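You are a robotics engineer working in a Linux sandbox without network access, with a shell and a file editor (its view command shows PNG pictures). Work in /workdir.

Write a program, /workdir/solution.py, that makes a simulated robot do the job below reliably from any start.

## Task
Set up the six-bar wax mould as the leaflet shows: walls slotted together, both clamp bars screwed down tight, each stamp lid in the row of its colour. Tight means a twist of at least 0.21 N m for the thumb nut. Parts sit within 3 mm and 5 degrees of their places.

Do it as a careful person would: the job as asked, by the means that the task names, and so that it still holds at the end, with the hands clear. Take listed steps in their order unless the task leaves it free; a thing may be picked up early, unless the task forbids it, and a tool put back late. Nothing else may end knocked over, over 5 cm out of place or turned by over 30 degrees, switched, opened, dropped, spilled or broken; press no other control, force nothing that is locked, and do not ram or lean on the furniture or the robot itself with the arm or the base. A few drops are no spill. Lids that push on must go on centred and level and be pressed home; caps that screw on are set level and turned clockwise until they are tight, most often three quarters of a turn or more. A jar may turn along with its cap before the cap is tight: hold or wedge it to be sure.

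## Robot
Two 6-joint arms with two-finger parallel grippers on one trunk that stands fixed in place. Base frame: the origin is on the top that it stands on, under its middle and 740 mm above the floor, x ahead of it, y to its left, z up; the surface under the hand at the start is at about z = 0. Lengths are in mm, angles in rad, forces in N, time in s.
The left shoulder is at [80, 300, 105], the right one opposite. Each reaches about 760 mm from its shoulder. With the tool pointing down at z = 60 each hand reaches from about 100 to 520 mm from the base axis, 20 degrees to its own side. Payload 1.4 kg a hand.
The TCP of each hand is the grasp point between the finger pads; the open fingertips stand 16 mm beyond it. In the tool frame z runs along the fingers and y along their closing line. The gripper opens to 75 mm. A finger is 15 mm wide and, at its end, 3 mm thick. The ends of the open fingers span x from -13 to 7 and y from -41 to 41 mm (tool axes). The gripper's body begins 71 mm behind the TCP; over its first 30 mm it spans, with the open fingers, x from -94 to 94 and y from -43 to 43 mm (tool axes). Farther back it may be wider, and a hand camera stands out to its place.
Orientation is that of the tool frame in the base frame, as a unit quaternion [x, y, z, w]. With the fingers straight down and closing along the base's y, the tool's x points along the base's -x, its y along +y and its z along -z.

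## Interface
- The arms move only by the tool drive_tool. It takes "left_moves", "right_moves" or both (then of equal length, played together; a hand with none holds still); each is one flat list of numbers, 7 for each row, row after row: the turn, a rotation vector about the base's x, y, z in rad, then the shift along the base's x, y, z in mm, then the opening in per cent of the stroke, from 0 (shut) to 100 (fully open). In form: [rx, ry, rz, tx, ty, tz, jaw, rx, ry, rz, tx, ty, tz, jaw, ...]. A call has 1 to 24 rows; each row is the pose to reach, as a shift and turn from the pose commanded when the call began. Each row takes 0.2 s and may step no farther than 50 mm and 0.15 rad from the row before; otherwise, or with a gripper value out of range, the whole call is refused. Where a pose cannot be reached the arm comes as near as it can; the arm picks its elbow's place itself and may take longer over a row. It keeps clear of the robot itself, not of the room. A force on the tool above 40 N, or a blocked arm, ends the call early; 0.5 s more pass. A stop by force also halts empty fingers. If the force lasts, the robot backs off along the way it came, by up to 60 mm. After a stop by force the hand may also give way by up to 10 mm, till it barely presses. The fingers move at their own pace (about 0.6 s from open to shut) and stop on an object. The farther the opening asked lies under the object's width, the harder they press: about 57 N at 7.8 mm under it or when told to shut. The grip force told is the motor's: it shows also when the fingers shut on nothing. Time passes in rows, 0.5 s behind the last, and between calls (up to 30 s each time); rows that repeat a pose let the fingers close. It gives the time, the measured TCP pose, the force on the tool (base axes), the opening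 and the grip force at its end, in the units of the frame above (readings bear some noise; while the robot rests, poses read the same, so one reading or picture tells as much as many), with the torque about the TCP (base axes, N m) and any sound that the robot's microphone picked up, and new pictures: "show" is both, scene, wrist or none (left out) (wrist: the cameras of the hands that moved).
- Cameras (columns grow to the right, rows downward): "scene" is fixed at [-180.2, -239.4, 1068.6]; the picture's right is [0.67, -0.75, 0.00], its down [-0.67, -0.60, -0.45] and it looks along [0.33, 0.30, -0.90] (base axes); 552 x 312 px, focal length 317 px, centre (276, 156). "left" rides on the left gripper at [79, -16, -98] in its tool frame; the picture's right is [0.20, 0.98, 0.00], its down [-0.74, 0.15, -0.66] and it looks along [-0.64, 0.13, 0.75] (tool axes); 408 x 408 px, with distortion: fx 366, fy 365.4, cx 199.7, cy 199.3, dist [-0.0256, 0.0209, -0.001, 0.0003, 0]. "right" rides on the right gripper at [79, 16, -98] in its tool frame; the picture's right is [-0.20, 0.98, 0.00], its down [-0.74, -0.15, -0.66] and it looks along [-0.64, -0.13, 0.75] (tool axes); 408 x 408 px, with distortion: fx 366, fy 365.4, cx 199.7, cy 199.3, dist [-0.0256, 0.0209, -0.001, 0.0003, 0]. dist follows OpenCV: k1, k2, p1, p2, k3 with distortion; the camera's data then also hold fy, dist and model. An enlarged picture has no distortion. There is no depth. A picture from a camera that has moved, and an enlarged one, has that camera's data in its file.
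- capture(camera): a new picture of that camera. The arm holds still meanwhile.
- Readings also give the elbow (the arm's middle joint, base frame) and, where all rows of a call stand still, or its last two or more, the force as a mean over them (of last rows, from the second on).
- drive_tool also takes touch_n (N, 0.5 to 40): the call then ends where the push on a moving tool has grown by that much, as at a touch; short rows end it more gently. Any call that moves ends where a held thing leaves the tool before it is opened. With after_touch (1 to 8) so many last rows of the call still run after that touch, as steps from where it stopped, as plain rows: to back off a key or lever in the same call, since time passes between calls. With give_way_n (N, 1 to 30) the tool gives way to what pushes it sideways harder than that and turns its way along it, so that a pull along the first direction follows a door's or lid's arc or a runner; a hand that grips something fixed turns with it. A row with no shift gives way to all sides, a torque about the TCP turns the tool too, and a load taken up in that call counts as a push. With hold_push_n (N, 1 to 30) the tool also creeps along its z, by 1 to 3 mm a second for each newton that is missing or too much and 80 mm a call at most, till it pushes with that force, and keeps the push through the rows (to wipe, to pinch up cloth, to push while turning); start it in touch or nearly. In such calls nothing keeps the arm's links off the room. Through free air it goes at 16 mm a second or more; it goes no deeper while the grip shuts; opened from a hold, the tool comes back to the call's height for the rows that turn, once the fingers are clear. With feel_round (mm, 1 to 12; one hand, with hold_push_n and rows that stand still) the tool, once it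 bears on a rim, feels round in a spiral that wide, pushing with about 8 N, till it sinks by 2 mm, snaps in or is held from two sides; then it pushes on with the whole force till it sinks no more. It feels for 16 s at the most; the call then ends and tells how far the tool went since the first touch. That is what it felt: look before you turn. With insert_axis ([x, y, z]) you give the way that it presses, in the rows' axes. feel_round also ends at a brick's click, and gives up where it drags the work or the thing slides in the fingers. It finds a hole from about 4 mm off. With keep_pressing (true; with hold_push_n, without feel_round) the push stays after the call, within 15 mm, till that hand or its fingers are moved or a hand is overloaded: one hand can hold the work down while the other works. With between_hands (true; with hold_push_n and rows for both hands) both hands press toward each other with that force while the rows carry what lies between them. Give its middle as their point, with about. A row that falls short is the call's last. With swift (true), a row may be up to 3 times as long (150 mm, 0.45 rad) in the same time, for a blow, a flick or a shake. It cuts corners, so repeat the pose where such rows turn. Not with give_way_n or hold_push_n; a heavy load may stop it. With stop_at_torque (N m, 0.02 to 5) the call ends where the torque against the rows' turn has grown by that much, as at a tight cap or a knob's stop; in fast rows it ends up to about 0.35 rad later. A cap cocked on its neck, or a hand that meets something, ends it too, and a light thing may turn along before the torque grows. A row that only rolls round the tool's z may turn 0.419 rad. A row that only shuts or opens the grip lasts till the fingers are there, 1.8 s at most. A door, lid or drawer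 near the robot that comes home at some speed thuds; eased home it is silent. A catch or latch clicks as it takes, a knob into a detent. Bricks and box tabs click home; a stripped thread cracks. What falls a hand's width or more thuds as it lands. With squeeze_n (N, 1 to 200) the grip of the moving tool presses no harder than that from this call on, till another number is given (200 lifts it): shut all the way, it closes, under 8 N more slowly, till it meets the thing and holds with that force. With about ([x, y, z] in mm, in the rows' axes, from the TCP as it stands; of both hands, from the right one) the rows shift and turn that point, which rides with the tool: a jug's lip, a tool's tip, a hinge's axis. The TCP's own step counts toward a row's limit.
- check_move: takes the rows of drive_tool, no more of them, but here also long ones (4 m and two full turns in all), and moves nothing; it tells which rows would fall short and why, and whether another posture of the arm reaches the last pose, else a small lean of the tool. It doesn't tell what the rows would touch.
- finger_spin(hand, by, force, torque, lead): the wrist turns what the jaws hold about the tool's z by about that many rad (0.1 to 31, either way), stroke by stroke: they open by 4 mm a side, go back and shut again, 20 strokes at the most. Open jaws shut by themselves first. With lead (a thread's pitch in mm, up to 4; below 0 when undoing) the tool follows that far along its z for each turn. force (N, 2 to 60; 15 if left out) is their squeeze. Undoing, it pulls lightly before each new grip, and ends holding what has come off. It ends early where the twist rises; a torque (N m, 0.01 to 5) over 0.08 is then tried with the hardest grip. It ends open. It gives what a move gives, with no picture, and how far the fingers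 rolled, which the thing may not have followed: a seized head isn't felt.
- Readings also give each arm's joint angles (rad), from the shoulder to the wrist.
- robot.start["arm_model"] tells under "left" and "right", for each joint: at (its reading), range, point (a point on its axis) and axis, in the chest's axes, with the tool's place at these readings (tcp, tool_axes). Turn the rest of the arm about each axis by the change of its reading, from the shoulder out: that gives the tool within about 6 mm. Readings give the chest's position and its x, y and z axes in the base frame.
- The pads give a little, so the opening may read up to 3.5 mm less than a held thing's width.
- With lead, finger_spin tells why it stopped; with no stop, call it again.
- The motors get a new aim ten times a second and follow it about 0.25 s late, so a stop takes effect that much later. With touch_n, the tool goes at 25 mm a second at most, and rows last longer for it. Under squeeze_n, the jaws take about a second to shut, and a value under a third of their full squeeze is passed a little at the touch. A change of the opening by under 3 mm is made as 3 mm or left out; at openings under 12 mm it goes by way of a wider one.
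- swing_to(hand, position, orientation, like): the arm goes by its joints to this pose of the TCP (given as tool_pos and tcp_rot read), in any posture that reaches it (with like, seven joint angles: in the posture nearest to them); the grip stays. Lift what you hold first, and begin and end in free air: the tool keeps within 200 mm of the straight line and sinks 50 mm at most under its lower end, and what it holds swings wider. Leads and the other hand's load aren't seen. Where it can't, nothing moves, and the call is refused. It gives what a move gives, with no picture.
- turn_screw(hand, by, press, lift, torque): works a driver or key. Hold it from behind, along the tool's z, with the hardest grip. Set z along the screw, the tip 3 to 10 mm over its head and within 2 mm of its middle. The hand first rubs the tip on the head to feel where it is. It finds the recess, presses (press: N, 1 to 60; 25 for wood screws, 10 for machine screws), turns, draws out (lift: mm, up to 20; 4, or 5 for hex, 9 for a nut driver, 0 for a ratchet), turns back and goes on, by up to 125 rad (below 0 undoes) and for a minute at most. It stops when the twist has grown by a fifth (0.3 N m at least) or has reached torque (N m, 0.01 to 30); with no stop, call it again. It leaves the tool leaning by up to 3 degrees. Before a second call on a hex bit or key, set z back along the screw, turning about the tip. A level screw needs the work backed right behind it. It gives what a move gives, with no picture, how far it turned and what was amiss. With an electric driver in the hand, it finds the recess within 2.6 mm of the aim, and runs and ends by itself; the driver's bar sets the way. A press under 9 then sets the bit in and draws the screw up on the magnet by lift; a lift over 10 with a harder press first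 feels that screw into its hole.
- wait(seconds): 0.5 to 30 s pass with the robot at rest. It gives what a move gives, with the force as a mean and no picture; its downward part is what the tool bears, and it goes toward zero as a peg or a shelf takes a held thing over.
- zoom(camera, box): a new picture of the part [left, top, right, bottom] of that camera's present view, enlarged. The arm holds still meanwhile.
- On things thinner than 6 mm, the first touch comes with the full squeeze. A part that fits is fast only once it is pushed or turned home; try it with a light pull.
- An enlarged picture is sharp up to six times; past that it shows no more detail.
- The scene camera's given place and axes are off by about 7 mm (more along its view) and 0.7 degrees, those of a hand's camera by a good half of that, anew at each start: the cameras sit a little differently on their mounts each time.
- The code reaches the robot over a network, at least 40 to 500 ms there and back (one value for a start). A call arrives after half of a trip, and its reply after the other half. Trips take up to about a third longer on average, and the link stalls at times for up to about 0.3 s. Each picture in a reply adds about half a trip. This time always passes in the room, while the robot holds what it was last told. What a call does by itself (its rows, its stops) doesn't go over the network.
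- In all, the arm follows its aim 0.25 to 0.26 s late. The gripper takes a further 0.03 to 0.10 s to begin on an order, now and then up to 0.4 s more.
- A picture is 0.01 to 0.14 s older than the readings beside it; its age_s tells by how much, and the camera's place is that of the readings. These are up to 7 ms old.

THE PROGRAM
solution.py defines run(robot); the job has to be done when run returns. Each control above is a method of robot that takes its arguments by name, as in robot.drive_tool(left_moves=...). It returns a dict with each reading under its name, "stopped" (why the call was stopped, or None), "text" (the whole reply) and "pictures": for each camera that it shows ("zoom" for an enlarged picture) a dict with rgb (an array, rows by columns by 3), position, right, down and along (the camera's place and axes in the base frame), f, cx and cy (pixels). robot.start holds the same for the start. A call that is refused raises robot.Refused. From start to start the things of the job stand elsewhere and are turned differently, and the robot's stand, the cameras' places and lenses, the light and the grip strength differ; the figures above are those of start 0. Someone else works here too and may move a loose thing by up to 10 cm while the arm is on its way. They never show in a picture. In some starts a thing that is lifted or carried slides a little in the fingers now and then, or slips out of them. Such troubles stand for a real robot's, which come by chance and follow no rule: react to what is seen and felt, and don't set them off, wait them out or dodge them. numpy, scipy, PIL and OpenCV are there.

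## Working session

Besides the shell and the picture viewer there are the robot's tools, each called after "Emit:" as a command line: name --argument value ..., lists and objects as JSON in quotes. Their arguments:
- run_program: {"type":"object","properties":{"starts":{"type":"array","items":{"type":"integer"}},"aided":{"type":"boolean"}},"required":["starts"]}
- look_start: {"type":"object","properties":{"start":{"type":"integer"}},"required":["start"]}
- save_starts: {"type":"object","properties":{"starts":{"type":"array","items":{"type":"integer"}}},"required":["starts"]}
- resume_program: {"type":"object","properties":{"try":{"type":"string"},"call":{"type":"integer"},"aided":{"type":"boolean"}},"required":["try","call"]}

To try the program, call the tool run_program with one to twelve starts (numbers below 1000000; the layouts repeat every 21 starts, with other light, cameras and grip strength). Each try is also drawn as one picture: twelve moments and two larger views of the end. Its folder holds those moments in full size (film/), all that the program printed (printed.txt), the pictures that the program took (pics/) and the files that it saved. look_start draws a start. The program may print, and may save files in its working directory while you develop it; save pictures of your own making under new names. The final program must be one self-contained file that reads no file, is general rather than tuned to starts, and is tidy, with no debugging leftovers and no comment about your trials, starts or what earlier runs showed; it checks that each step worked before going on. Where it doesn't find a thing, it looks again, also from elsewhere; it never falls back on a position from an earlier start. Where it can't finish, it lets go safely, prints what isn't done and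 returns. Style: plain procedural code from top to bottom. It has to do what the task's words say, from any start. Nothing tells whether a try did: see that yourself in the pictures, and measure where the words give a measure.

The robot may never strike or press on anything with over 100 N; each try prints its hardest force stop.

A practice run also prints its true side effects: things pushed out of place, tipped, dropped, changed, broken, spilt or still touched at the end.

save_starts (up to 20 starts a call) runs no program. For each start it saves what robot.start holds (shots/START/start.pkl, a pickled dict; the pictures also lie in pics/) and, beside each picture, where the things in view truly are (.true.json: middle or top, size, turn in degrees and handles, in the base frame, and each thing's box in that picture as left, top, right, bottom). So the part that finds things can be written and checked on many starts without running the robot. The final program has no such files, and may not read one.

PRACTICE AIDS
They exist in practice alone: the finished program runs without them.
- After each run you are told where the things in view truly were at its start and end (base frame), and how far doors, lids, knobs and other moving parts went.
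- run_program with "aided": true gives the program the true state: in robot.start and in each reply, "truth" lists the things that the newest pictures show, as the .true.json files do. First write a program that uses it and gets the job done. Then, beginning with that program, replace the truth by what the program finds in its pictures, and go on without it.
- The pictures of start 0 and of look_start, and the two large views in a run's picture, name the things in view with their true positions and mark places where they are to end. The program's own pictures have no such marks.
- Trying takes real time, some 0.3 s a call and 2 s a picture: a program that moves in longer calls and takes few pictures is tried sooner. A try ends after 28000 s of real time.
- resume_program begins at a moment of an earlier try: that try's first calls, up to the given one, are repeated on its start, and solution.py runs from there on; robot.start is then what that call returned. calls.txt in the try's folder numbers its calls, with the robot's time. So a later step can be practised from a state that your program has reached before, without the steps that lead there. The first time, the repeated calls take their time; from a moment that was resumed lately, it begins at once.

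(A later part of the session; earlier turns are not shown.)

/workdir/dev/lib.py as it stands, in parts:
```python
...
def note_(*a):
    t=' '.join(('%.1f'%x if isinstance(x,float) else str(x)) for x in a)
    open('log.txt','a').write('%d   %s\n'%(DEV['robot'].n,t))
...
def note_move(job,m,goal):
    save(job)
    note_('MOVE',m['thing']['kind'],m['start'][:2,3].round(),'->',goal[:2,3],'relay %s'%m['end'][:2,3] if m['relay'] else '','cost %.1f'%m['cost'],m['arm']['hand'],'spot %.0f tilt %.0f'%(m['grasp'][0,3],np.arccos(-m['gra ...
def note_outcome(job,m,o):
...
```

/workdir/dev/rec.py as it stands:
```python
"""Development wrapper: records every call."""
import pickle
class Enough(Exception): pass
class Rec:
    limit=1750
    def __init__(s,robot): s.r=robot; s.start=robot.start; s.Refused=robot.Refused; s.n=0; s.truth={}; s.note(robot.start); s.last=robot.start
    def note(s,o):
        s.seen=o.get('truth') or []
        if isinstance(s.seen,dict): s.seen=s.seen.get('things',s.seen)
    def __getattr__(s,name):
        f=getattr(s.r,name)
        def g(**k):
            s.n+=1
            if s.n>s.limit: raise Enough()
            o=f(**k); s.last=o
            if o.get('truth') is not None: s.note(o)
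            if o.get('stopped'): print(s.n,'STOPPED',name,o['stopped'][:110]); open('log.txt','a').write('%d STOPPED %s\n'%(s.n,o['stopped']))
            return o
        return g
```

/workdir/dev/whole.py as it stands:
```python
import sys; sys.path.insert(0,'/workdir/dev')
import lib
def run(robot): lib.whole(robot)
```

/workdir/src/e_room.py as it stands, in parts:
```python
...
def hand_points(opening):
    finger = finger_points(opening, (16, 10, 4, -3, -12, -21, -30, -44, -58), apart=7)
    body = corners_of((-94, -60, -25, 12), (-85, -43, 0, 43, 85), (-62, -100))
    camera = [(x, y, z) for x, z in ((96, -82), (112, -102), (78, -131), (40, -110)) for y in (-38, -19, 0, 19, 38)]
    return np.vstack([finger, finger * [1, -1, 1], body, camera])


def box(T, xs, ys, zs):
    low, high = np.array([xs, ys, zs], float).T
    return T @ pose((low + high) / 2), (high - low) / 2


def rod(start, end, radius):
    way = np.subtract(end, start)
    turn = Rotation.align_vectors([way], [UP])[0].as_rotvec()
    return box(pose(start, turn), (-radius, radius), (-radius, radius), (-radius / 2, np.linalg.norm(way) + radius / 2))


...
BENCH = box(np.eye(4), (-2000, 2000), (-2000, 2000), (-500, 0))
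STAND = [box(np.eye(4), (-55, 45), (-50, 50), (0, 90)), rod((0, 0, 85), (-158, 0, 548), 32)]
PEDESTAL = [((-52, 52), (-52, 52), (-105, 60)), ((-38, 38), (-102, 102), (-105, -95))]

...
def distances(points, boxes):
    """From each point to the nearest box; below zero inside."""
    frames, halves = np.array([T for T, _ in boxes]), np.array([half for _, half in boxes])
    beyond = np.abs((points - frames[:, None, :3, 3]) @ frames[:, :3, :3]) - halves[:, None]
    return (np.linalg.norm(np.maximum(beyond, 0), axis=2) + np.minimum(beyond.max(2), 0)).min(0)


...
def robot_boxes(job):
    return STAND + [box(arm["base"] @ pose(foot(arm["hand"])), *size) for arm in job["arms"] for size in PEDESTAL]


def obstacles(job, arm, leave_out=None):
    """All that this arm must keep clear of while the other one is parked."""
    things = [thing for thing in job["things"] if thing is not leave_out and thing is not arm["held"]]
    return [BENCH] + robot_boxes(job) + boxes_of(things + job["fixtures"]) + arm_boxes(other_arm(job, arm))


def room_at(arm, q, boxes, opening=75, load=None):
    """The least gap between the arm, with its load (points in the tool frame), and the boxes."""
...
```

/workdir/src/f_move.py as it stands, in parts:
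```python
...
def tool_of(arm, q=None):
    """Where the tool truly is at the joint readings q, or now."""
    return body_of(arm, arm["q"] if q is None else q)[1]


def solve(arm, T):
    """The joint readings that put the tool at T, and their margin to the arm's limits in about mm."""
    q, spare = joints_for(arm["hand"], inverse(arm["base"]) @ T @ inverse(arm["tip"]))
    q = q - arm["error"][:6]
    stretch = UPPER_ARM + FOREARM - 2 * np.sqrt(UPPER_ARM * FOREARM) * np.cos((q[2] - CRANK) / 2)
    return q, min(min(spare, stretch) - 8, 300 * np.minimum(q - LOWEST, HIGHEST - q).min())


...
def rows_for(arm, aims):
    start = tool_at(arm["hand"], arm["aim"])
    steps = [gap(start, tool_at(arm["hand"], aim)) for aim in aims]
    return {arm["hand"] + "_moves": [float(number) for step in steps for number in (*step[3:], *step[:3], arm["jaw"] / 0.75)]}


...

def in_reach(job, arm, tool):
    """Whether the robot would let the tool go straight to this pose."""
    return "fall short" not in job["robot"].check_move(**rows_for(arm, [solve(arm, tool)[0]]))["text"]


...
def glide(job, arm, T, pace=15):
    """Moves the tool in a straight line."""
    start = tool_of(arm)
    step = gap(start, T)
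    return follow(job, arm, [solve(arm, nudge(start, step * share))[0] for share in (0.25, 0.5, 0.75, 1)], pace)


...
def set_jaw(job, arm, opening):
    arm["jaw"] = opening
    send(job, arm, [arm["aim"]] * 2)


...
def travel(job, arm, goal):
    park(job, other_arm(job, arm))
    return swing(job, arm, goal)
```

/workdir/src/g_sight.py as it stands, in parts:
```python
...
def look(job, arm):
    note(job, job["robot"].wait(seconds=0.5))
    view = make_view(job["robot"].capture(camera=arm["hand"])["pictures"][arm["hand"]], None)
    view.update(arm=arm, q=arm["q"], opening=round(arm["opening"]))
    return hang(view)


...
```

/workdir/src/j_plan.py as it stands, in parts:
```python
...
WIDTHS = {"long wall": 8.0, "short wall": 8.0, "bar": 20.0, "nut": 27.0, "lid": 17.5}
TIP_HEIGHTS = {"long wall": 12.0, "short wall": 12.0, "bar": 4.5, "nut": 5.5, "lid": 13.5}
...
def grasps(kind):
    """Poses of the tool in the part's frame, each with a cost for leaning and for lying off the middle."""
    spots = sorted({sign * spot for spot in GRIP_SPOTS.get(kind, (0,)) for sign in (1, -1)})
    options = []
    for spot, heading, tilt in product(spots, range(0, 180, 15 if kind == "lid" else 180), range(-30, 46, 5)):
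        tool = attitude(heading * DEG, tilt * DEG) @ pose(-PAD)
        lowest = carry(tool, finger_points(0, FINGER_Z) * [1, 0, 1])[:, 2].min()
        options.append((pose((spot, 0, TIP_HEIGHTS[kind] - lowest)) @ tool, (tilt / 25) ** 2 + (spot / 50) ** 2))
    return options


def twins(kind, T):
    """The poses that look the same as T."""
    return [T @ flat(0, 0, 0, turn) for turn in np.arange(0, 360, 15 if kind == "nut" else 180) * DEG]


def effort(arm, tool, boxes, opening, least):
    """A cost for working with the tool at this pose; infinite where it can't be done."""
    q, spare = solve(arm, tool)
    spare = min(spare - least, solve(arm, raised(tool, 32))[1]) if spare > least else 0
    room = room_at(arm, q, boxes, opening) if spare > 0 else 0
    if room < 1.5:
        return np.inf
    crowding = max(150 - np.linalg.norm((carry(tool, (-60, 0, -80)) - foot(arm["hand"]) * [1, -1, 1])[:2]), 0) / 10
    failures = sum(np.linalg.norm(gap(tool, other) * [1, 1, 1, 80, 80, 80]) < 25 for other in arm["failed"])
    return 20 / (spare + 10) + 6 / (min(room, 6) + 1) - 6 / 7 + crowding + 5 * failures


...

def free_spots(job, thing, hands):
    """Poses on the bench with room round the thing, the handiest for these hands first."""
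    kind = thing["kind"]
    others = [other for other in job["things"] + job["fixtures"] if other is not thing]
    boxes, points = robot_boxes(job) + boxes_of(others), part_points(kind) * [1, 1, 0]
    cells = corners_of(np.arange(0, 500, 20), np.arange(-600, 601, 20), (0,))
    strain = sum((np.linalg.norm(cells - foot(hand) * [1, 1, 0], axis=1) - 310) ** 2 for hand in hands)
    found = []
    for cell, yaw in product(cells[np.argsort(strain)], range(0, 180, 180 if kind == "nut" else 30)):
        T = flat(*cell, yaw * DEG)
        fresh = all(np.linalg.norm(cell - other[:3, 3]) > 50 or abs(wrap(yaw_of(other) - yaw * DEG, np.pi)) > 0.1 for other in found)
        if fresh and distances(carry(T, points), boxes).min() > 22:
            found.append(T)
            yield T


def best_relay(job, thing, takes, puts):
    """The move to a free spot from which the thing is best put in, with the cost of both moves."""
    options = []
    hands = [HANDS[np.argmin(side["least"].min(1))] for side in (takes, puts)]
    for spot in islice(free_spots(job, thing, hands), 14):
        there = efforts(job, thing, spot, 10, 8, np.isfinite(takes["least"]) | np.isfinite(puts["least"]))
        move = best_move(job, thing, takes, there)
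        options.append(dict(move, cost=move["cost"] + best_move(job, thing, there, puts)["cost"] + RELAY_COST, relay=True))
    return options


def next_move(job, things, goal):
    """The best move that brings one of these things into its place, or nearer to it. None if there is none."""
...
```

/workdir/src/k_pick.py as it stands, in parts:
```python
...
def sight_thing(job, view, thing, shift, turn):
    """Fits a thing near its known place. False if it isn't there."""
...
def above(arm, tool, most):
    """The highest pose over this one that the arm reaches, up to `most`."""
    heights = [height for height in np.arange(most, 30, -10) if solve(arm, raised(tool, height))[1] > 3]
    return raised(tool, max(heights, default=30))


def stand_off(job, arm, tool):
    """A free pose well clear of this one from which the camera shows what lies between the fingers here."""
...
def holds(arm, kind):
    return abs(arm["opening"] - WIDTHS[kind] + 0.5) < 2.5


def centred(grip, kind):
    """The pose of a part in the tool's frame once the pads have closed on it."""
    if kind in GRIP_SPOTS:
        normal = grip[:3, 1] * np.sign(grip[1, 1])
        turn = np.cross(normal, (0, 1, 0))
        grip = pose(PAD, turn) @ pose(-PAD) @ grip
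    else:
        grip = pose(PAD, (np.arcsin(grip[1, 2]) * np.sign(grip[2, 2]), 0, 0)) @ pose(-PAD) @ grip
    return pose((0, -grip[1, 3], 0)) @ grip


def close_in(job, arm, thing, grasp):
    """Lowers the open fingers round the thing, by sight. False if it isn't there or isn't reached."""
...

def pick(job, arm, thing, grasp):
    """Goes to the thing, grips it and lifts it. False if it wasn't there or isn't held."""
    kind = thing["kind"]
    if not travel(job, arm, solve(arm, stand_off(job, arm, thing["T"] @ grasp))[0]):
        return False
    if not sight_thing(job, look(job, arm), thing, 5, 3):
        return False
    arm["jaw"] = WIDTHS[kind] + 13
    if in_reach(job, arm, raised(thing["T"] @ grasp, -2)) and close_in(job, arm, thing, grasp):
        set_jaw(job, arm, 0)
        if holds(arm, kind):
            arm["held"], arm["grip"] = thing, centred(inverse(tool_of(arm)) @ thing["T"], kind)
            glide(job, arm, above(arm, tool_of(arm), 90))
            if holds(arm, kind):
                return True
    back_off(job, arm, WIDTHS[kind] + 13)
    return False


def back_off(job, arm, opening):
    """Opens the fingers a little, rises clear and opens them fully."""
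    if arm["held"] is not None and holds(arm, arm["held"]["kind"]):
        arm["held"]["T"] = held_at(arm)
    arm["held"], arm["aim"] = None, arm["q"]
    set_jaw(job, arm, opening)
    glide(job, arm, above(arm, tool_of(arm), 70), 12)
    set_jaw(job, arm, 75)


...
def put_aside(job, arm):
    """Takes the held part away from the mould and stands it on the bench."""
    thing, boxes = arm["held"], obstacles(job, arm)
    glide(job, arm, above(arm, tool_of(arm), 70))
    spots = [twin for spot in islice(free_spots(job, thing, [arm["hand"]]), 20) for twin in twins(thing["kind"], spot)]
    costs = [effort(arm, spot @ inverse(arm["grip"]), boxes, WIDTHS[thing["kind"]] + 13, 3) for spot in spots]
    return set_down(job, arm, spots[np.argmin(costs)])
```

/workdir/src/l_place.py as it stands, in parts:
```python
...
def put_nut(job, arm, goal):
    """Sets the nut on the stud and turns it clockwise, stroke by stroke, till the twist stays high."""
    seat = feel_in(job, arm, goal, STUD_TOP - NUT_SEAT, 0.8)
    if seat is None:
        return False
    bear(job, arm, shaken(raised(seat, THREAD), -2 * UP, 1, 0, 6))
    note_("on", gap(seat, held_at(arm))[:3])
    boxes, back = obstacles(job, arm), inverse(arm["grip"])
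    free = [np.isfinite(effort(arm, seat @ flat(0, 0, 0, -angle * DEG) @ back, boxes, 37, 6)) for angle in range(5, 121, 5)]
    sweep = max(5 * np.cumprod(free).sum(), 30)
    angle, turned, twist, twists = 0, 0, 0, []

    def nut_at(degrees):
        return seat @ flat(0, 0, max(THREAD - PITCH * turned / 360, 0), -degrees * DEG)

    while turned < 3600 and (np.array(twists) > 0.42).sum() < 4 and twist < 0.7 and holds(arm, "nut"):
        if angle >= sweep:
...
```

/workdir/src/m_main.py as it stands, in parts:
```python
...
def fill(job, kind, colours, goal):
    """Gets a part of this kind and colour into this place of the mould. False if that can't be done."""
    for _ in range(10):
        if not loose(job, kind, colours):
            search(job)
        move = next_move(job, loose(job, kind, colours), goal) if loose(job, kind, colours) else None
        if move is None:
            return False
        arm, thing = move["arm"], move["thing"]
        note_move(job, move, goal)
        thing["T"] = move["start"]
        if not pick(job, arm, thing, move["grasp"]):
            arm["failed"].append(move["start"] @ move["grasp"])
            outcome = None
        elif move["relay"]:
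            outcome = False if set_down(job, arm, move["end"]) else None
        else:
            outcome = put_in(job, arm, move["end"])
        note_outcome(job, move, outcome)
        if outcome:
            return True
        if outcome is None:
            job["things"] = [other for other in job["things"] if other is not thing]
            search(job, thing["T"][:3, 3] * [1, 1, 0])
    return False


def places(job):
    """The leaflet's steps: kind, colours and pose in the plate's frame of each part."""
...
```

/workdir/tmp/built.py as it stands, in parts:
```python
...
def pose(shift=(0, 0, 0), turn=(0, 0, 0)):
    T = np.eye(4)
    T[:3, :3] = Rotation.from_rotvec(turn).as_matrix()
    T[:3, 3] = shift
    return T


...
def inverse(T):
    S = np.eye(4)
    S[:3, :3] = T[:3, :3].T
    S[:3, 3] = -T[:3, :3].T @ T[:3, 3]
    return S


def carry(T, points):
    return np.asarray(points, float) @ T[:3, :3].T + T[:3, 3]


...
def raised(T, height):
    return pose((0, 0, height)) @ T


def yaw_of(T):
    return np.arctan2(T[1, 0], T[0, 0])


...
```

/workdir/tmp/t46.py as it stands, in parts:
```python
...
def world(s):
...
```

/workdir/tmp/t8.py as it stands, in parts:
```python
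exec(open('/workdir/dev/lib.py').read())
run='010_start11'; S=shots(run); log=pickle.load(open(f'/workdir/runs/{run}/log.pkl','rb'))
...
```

```bash
cd /workdir; python3 - <<'E'
import re
def sub(f,a,b):
    s=open(f).read(); assert s.count(a)==1,(f,a,s.count(a)); open(f,'w').write(s.replace(a,b))
J='src/j_plan.py'
sub(J,'range(-30, 46, 5))','range(-40, 46, 5))')
s=open(J).read()
a=s.index('def effort('); b=s.index('def free_spots')
s=s[:a]+'''def tipped(T, bank):
    """Where a wall that stands at T gets to when pads that lean across it by `bank` degrees close on it."""
    height = 4 + 18 * abs(np.sin(bank * DEG))
    return T @ pose((0, 0, height), (bank * DEG, 0, 0)) @ pose((0, 0, -TIP_HEIGHTS["short wall"]))


def effort(job, arm, tool, boxes, opening, least):
    """A cost for working with the tool at this pose; infinite where it can't be done."""
    q, spare = solve(arm, tool)
    spare = min(spare - least, solve(arm, raised(tool, 32))[1]) if spare > least else 0
    room = room_at(arm, q, boxes, opening) if spare > 0 else 0
    if room < 1.5:
        return np.inf
    crowding = max(40 - distances(carry(tool, hand_points(round(opening))), robot_boxes(job)).min(), 0) / 8
    failures = sum(np.linalg.norm(gap(tool, other) * [1, 1, 1, 80, 80, 80]) < 22 for other in arm["failed"])
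    return 20 / (spare + 10) + 6 / (min(room, 6) + 1) - 6 / 7 + crowding + 5 * failures


def efforts(job, thing, poses, gape, least, wanted=True):
    """The effort for each arm, each grasp and each of the thing's poses."""
    kind = thing["kind"]
    table = np.full((len(HANDS), len(grasps(kind)), len(poses)), np.inf)
    for arm, rows, asked in zip(job["arms"], table, np.broadcast_to(wanted, table.shape[:2])):
        boxes = obstacles(job, arm, thing)
        for index in np.flatnonzero(asked):
            rows[index] = [effort(job, arm, T @ grasps(kind)[index][0], boxes, WIDTHS[kind] + gape, least) for T in poses]
    return {"poses": poses, "table": table, "least": table.min(2)}


def taking(job, thing):
    """The efforts of taking the thing; a far wall is taken with the hand leaning across it."""
    poses = twins(thing["kind"], thing["T"])
    takes = efforts(job, thing, poses, 10, 3)
    for bank in (15, 25, 33, 40, 46) if "wall" in thing["kind"] else ():
        if takes["least"].min() > 1.3:
            leaning = efforts(job, thing, [tipped(T, side * bank) for T in poses for side in (1, -1)], 10 + bank / 4, 3)
            takes = min(takes, leaning, key=lambda option: option["least"].min())
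    return takes


def putting(job, thing, goal):
    """The efforts of putting the thing into the mould; a nut needs room to be turned clockwise."""
    kind = thing["kind"]
    poses = twins(kind, job["plate"] @ goal)
    puts = efforts(job, thing, [raised(T, 5 * (kind == "bar")) for T in poses], 10 if kind == "nut" else 4, 12)
    if kind == "nut":
        runs = np.cumprod([np.isfinite(np.roll(puts["table"], step, axis=2)) for step in range(1, 9)], axis=0).sum(0)
        puts["table"] += np.where(runs >= 3, 12 / np.maximum(runs, 1) - 1.5, np.inf)
    return dict(puts, poses=poses, least=puts["table"].min(2))


def best_move(job, thing, takes, puts):
    """The cheapest way to take the thing and put it down with one grasp."""
    totals = takes["least"] + puts["least"] + [cost for _, cost in grasps(thing["kind"])]
    hand, index = np.unravel_index(np.argmin(totals), totals.shape)
    start, end = (side["poses"][np.argmin(side["table"][hand, index])] for side in (takes, puts))
    twin = min(twins(thing["kind"], thing["T"]), key=lambda T: np.linalg.norm(gap(T, start)[3:]))
    return {"cost": totals.min(), "thing": thing, "arm": job["arms"][hand], "start": twin, "end": end, "relay": False,
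            "grasp": inverse(twin) @ start @ grasps(thing["kind"])[index][0]}


'''+s[b:]
s=s.replace('there = efforts(job, thing, spot, 10, 8,','there = efforts(job, thing, twins(thing["kind"], spot), 10, 8,')
open(J,'w').write(s)
K='src/k_pick.py'
s=open(K).read()
a=s.index('def pick('); b=s.index('def back_off')
s=s[:a]+'''def pick(job, arm, thing, grasp):
    """Goes to the thing, grips it and lifts it. False if it isn't held, None if it isn't there."""
    kind = thing["kind"]
    opening = WIDTHS[kind] + 13 + 15 * abs(grasp[2, 1])
    if not travel(job, arm, solve(arm, stand_off(job, arm, thing["T"] @ grasp))[0]):
        return False
    if not sight_thing(job, look(job, arm), thing, 5, 3):
        return None
    if not in_reach(job, arm, raised(thing["T"] @ grasp, -2), opening):
        note_("BARRED")
        return False
    arm["jaw"] = opening
    if close_in(job, arm, thing, grasp):
        set_jaw(job, arm, 0)
        note_("gripped", arm["opening"])
        if holds(arm, kind):
            arm["held"], arm["grip"] = thing, centred(inverse(tool_of(arm)) @ thing["T"], kind)
            glide(job, arm, above(arm, tool_of(arm), 90))
            if holds(arm, kind):
                return True
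    back_off(job, arm, opening)
    return False


'''+s[b:]
s=s.replace('costs = [effort(arm, spot','costs = [effort(job, arm, spot')
open(K,'w').write(s)
sub('src/l_place.py','np.isfinite(effort(arm,','np.isfinite(effort(job, arm,')
sub('src/f_move.py','''def in_reach(job, arm, tool):
    """Whether the robot would let the tool go straight to this pose."""
    return "fall short" not in job["robot"].check_move(**rows_for(arm, [solve(arm, tool)[0]]))["text"]''','''def in_reach(job, arm, tool, opening):
    """Whether the robot would let the tool go straight to this pose."""
    return "fall short" not in job["robot"].check_move(**rows_for(dict(arm, jaw=opening), [solve(arm, tool)[0]]))["text"]''')
sub('src/e_room.py','''STAND = [box(np.eye(4), (-55, 45), (-50, 50), (0, 90)), rod((0, 0, 85), (-158, 0, 548), 32)]
PEDESTAL = [((-52, 52), (-52, 52), (-105, 60)),''','''STAND = [box(np.eye(4), (-48, 42), (-45, 45), (0, 85)), rod((0, 0, 85), (-158, 0, 548), 28)]
PEDESTAL = [((-44, 44), (-44, 44), (-105, 55)),''')
M='src/m_main.py'
sub(M,'for _ in range(10):\n        if not loose','for _ in range(24):\n        if not loose')
sub(M,'''        if not pick(job, arm, thing, move["grasp"]):
            arm["failed"].append(move["start"] @ move["grasp"])
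            outcome = None
        elif''','''        outcome = pick(job, arm, thing, move["grasp"])
        if not outcome:
            arm["failed"] += [move["start"] @ move["grasp"]] * (outcome is False)
        elif''')
E
sed -i 's/limit=1750/limit=2200/' dev/rec.py; python3 dev/build.py tmp/b.py; time python3 tmp/t46.py 0 8 18 9 13 17
```

```text
unused: ['lean_of'] twice: []
1752 lines; longest 139
0 [400. 200.] 16 36s loL1 loL0 loL1 shL1 shL1 shL1 shL3 baL1 baL1 nuL3 nu? liL1 liL2 liL2 liL1 liR3 liR6> liL0
8 [400. 200.] 16 23s loL1 loL0 loL1 shL1 shL1 shL1 shL1 baL1 baL5 nuL1 nu? liL2 liL2 liL1 liL1 liR3 liR8> liL0
18 [400. 300.] 16 23s loL1 loL1 loL1 shL1 shL2 shL2 shL3 baL1 baL1 nuL1 nu? liL1 liL2 liL1 liL0 liL2 liR8> liL0
9 [400.   0.] 16 24s loL2 loL1 loL1 shR2 shL1 shL1 shL1 baR3 baL1 nuL7 nu? liR1 liR1 liR2 liR0 liR1 liR3
13 [350. 150.] 16 20s loL1 loL0 loL1 shL1 shL1 shL1 shL1 baL1 baR2 nuL2 nu? liR1 liR3 liL1 liL1 liR2 liL4
17 [300.   0.] 16 25s loL1 loL0 loL1 shL1 shL1 shL1 shL1 baR3 baL8 nuL6 nu? liR0 liR1 liR1 liR0 liR0 liR1
real	2m31.293s
user	2m14.980s
sys	0m16.269s
```

```bash
cd /workdir; python3 - <<'E'
J='src/j_plan.py'
s=open(J).read()
a=s.index('def taking('); b=s.index('def putting(')
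s=s[:a]+'''def taking(job, thing):
    """The efforts of taking the thing; a far wall on the bench is taken with the hand leaning across it."""
    poses = twins(thing["kind"], thing["T"])
    takes = efforts(job, thing, poses, 10, 3)
    if "wall" in thing["kind"] and thing["level"] == 0 and takes["least"].min() > 1.3:
        for bank in (15, 25, 33, 40, 46):
            leaning = efforts(job, thing, [tipped(T, side * bank) for T in poses for side in (1, -1)], 10 + bank / 4, 3)
            takes["poses"] = takes["poses"] + leaning["poses"]
            takes["table"] = np.dstack([takes["table"], leaning["table"] + bank / 15])
    return dict(takes, least=takes["table"].min(2))


'''+s[b:]
open(J,'w').write(s)
s=open('dev/lib.py').read()
s=s.replace("'spot %.0f tilt %.0f'%(m['grasp'][0,3],np.arccos(-m['grasp'][2,2])/DEG)","'spot %.0f tilt %.0f bank %.0f head %.0f'%(m['grasp'][0,3],np.arcsin(-m['grasp'][2,0])/DEG,np.arcsin(m['grasp'][2,1])/DEG,(yaw_of(m['start']@m['grasp'])/DEG+180)%360)")
open('dev/lib.py','w').write(s)
E
cat > tmp/t52.py <<'E'
import sys; sys.path.insert(0,'/workdir/dev'); sys.path.insert(0,'/workdir/tmp')
from t46 import *
for s in (0,8,18):
    job=world(s); arm=job['arms'][0]
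    W=max([t for t in job['things'] if t['kind']=='short wall'],key=lambda t:t['T'][1,3]); W['level']=0.
    t0=time.time(); m=next_move(job,[W],places(job)[6][2]); g=m['grasp']
    print(s,time.time()-t0,m['cost'],m['relay'],g[:3,3],'tilt',np.arcsin(-g[2,0])/DEG,'bank',np.arcsin(g[2,1])/DEG,solve(arm,m['start']@g),inverse(centred(inverse(g),'short wall'))[:3,3])
    T=stand_off(job,arm,m['start']@g); print(gap(m['start']@g,T),solve(arm,T)[1])
E
python3 tmp/t52.py; cp dev/whole.py solution.py
```

```text
0 2.6389780044555664 2.358080152932541 False [-2.28  6.97 26.55] tilt 4.530509156437171 bank -25.000000000000007 (array([0.91, 0.77, 1.23, 0.71, 0.08, 1.57]), np.float64(53.34947001115455)) [-2.28  0.38 27.42]
[ 0.  0. 90.  0.  0.  0.] 17.703953601637636
8 3.1132283210754395 1.8617861091079404 False [-2.28 -4.27 24.59] tilt 4.829217342540027 bank 15.000000000000002 (array([ 0.82,  0.81,  1.11,  0.95, -0.07, -1.52]), np.float64(40.497038519716625)) [-2.28 -0.07 24.89]
[ 0.  0. 90.  0.  0.  0.] 3.529847035830187
18 1.1095480918884277 4.508658923439628 False [-24.28 -11.86  28.4 ] tilt 3.4710078017441632 bank 46.000000000000014 (array([ 0.97,  1.02,  0.97,  0.39, -0.27, -1.76]), np.float64(25.722608495651684)) [-24.28  -2.63  31.37]
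[-17.94 -12.13  90.76   0.     0.     0.  ] 18.54354005216595
```

```bash
cd /workdir; python3 - <<'E'
f='src/k_pick.py'; s=open(f).read()
a='''        normal = grip[:3, 1] * np.sign(grip[1, 1])
        turn = np.cross(normal, (0, 1, 0))
        grip = pose(PAD, turn) @ pose(-PAD) @ grip
'''
b='''        turn = Rotation.align_vectors([(0, np.sign(grip[1, 1]), 0)], [grip[:3, 1]])[0].as_rotvec()
        grip = pose(PAD, turn) @ pose(-PAD) @ grip
'''
assert a in s; open(f,'w').write(s.replace(a,b))
E
python3 tmp/t52.py | cut -c1-250
```

```text
0 2.5051069259643555 2.358080152932541 False [-2.28  6.97 26.55] tilt 4.530509156437171 bank -25.000000000000007 (array([0.91, 0.77, 1.23, 0.71, 0.08, 1.57]), np.float64(53.34947001115455)) [-2.28 -0.   27.38]
[ 0.  0. 90.  0.  0.  0.] 17.703953601637636
8 2.8083465099334717 1.8617861091079404 False [-2.28 -4.27 24.59] tilt 4.829217342540027 bank 15.000000000000002 (array([ 0.82,  0.81,  1.11,  0.95, -0.07, -1.52]), np.float64(40.497038519716625)) [-2.28  0.   24.89]
[ 0.  0. 90.  0.  0.  0.] 3.529847035830187
18 0.9741311073303223 4.508658923439628 False [-24.28 -11.86  28.4 ] tilt 3.4710078017441632 bank 46.000000000000014 (array([ 0.97,  1.02,  0.97,  0.39, -0.27, -1.76]), np.float64(25.722608495651684)) [-24.28   0.    31.1 ]
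[-17.94 -12.13  90.76   0.     0.     0.  ] 18.54354005216595
```

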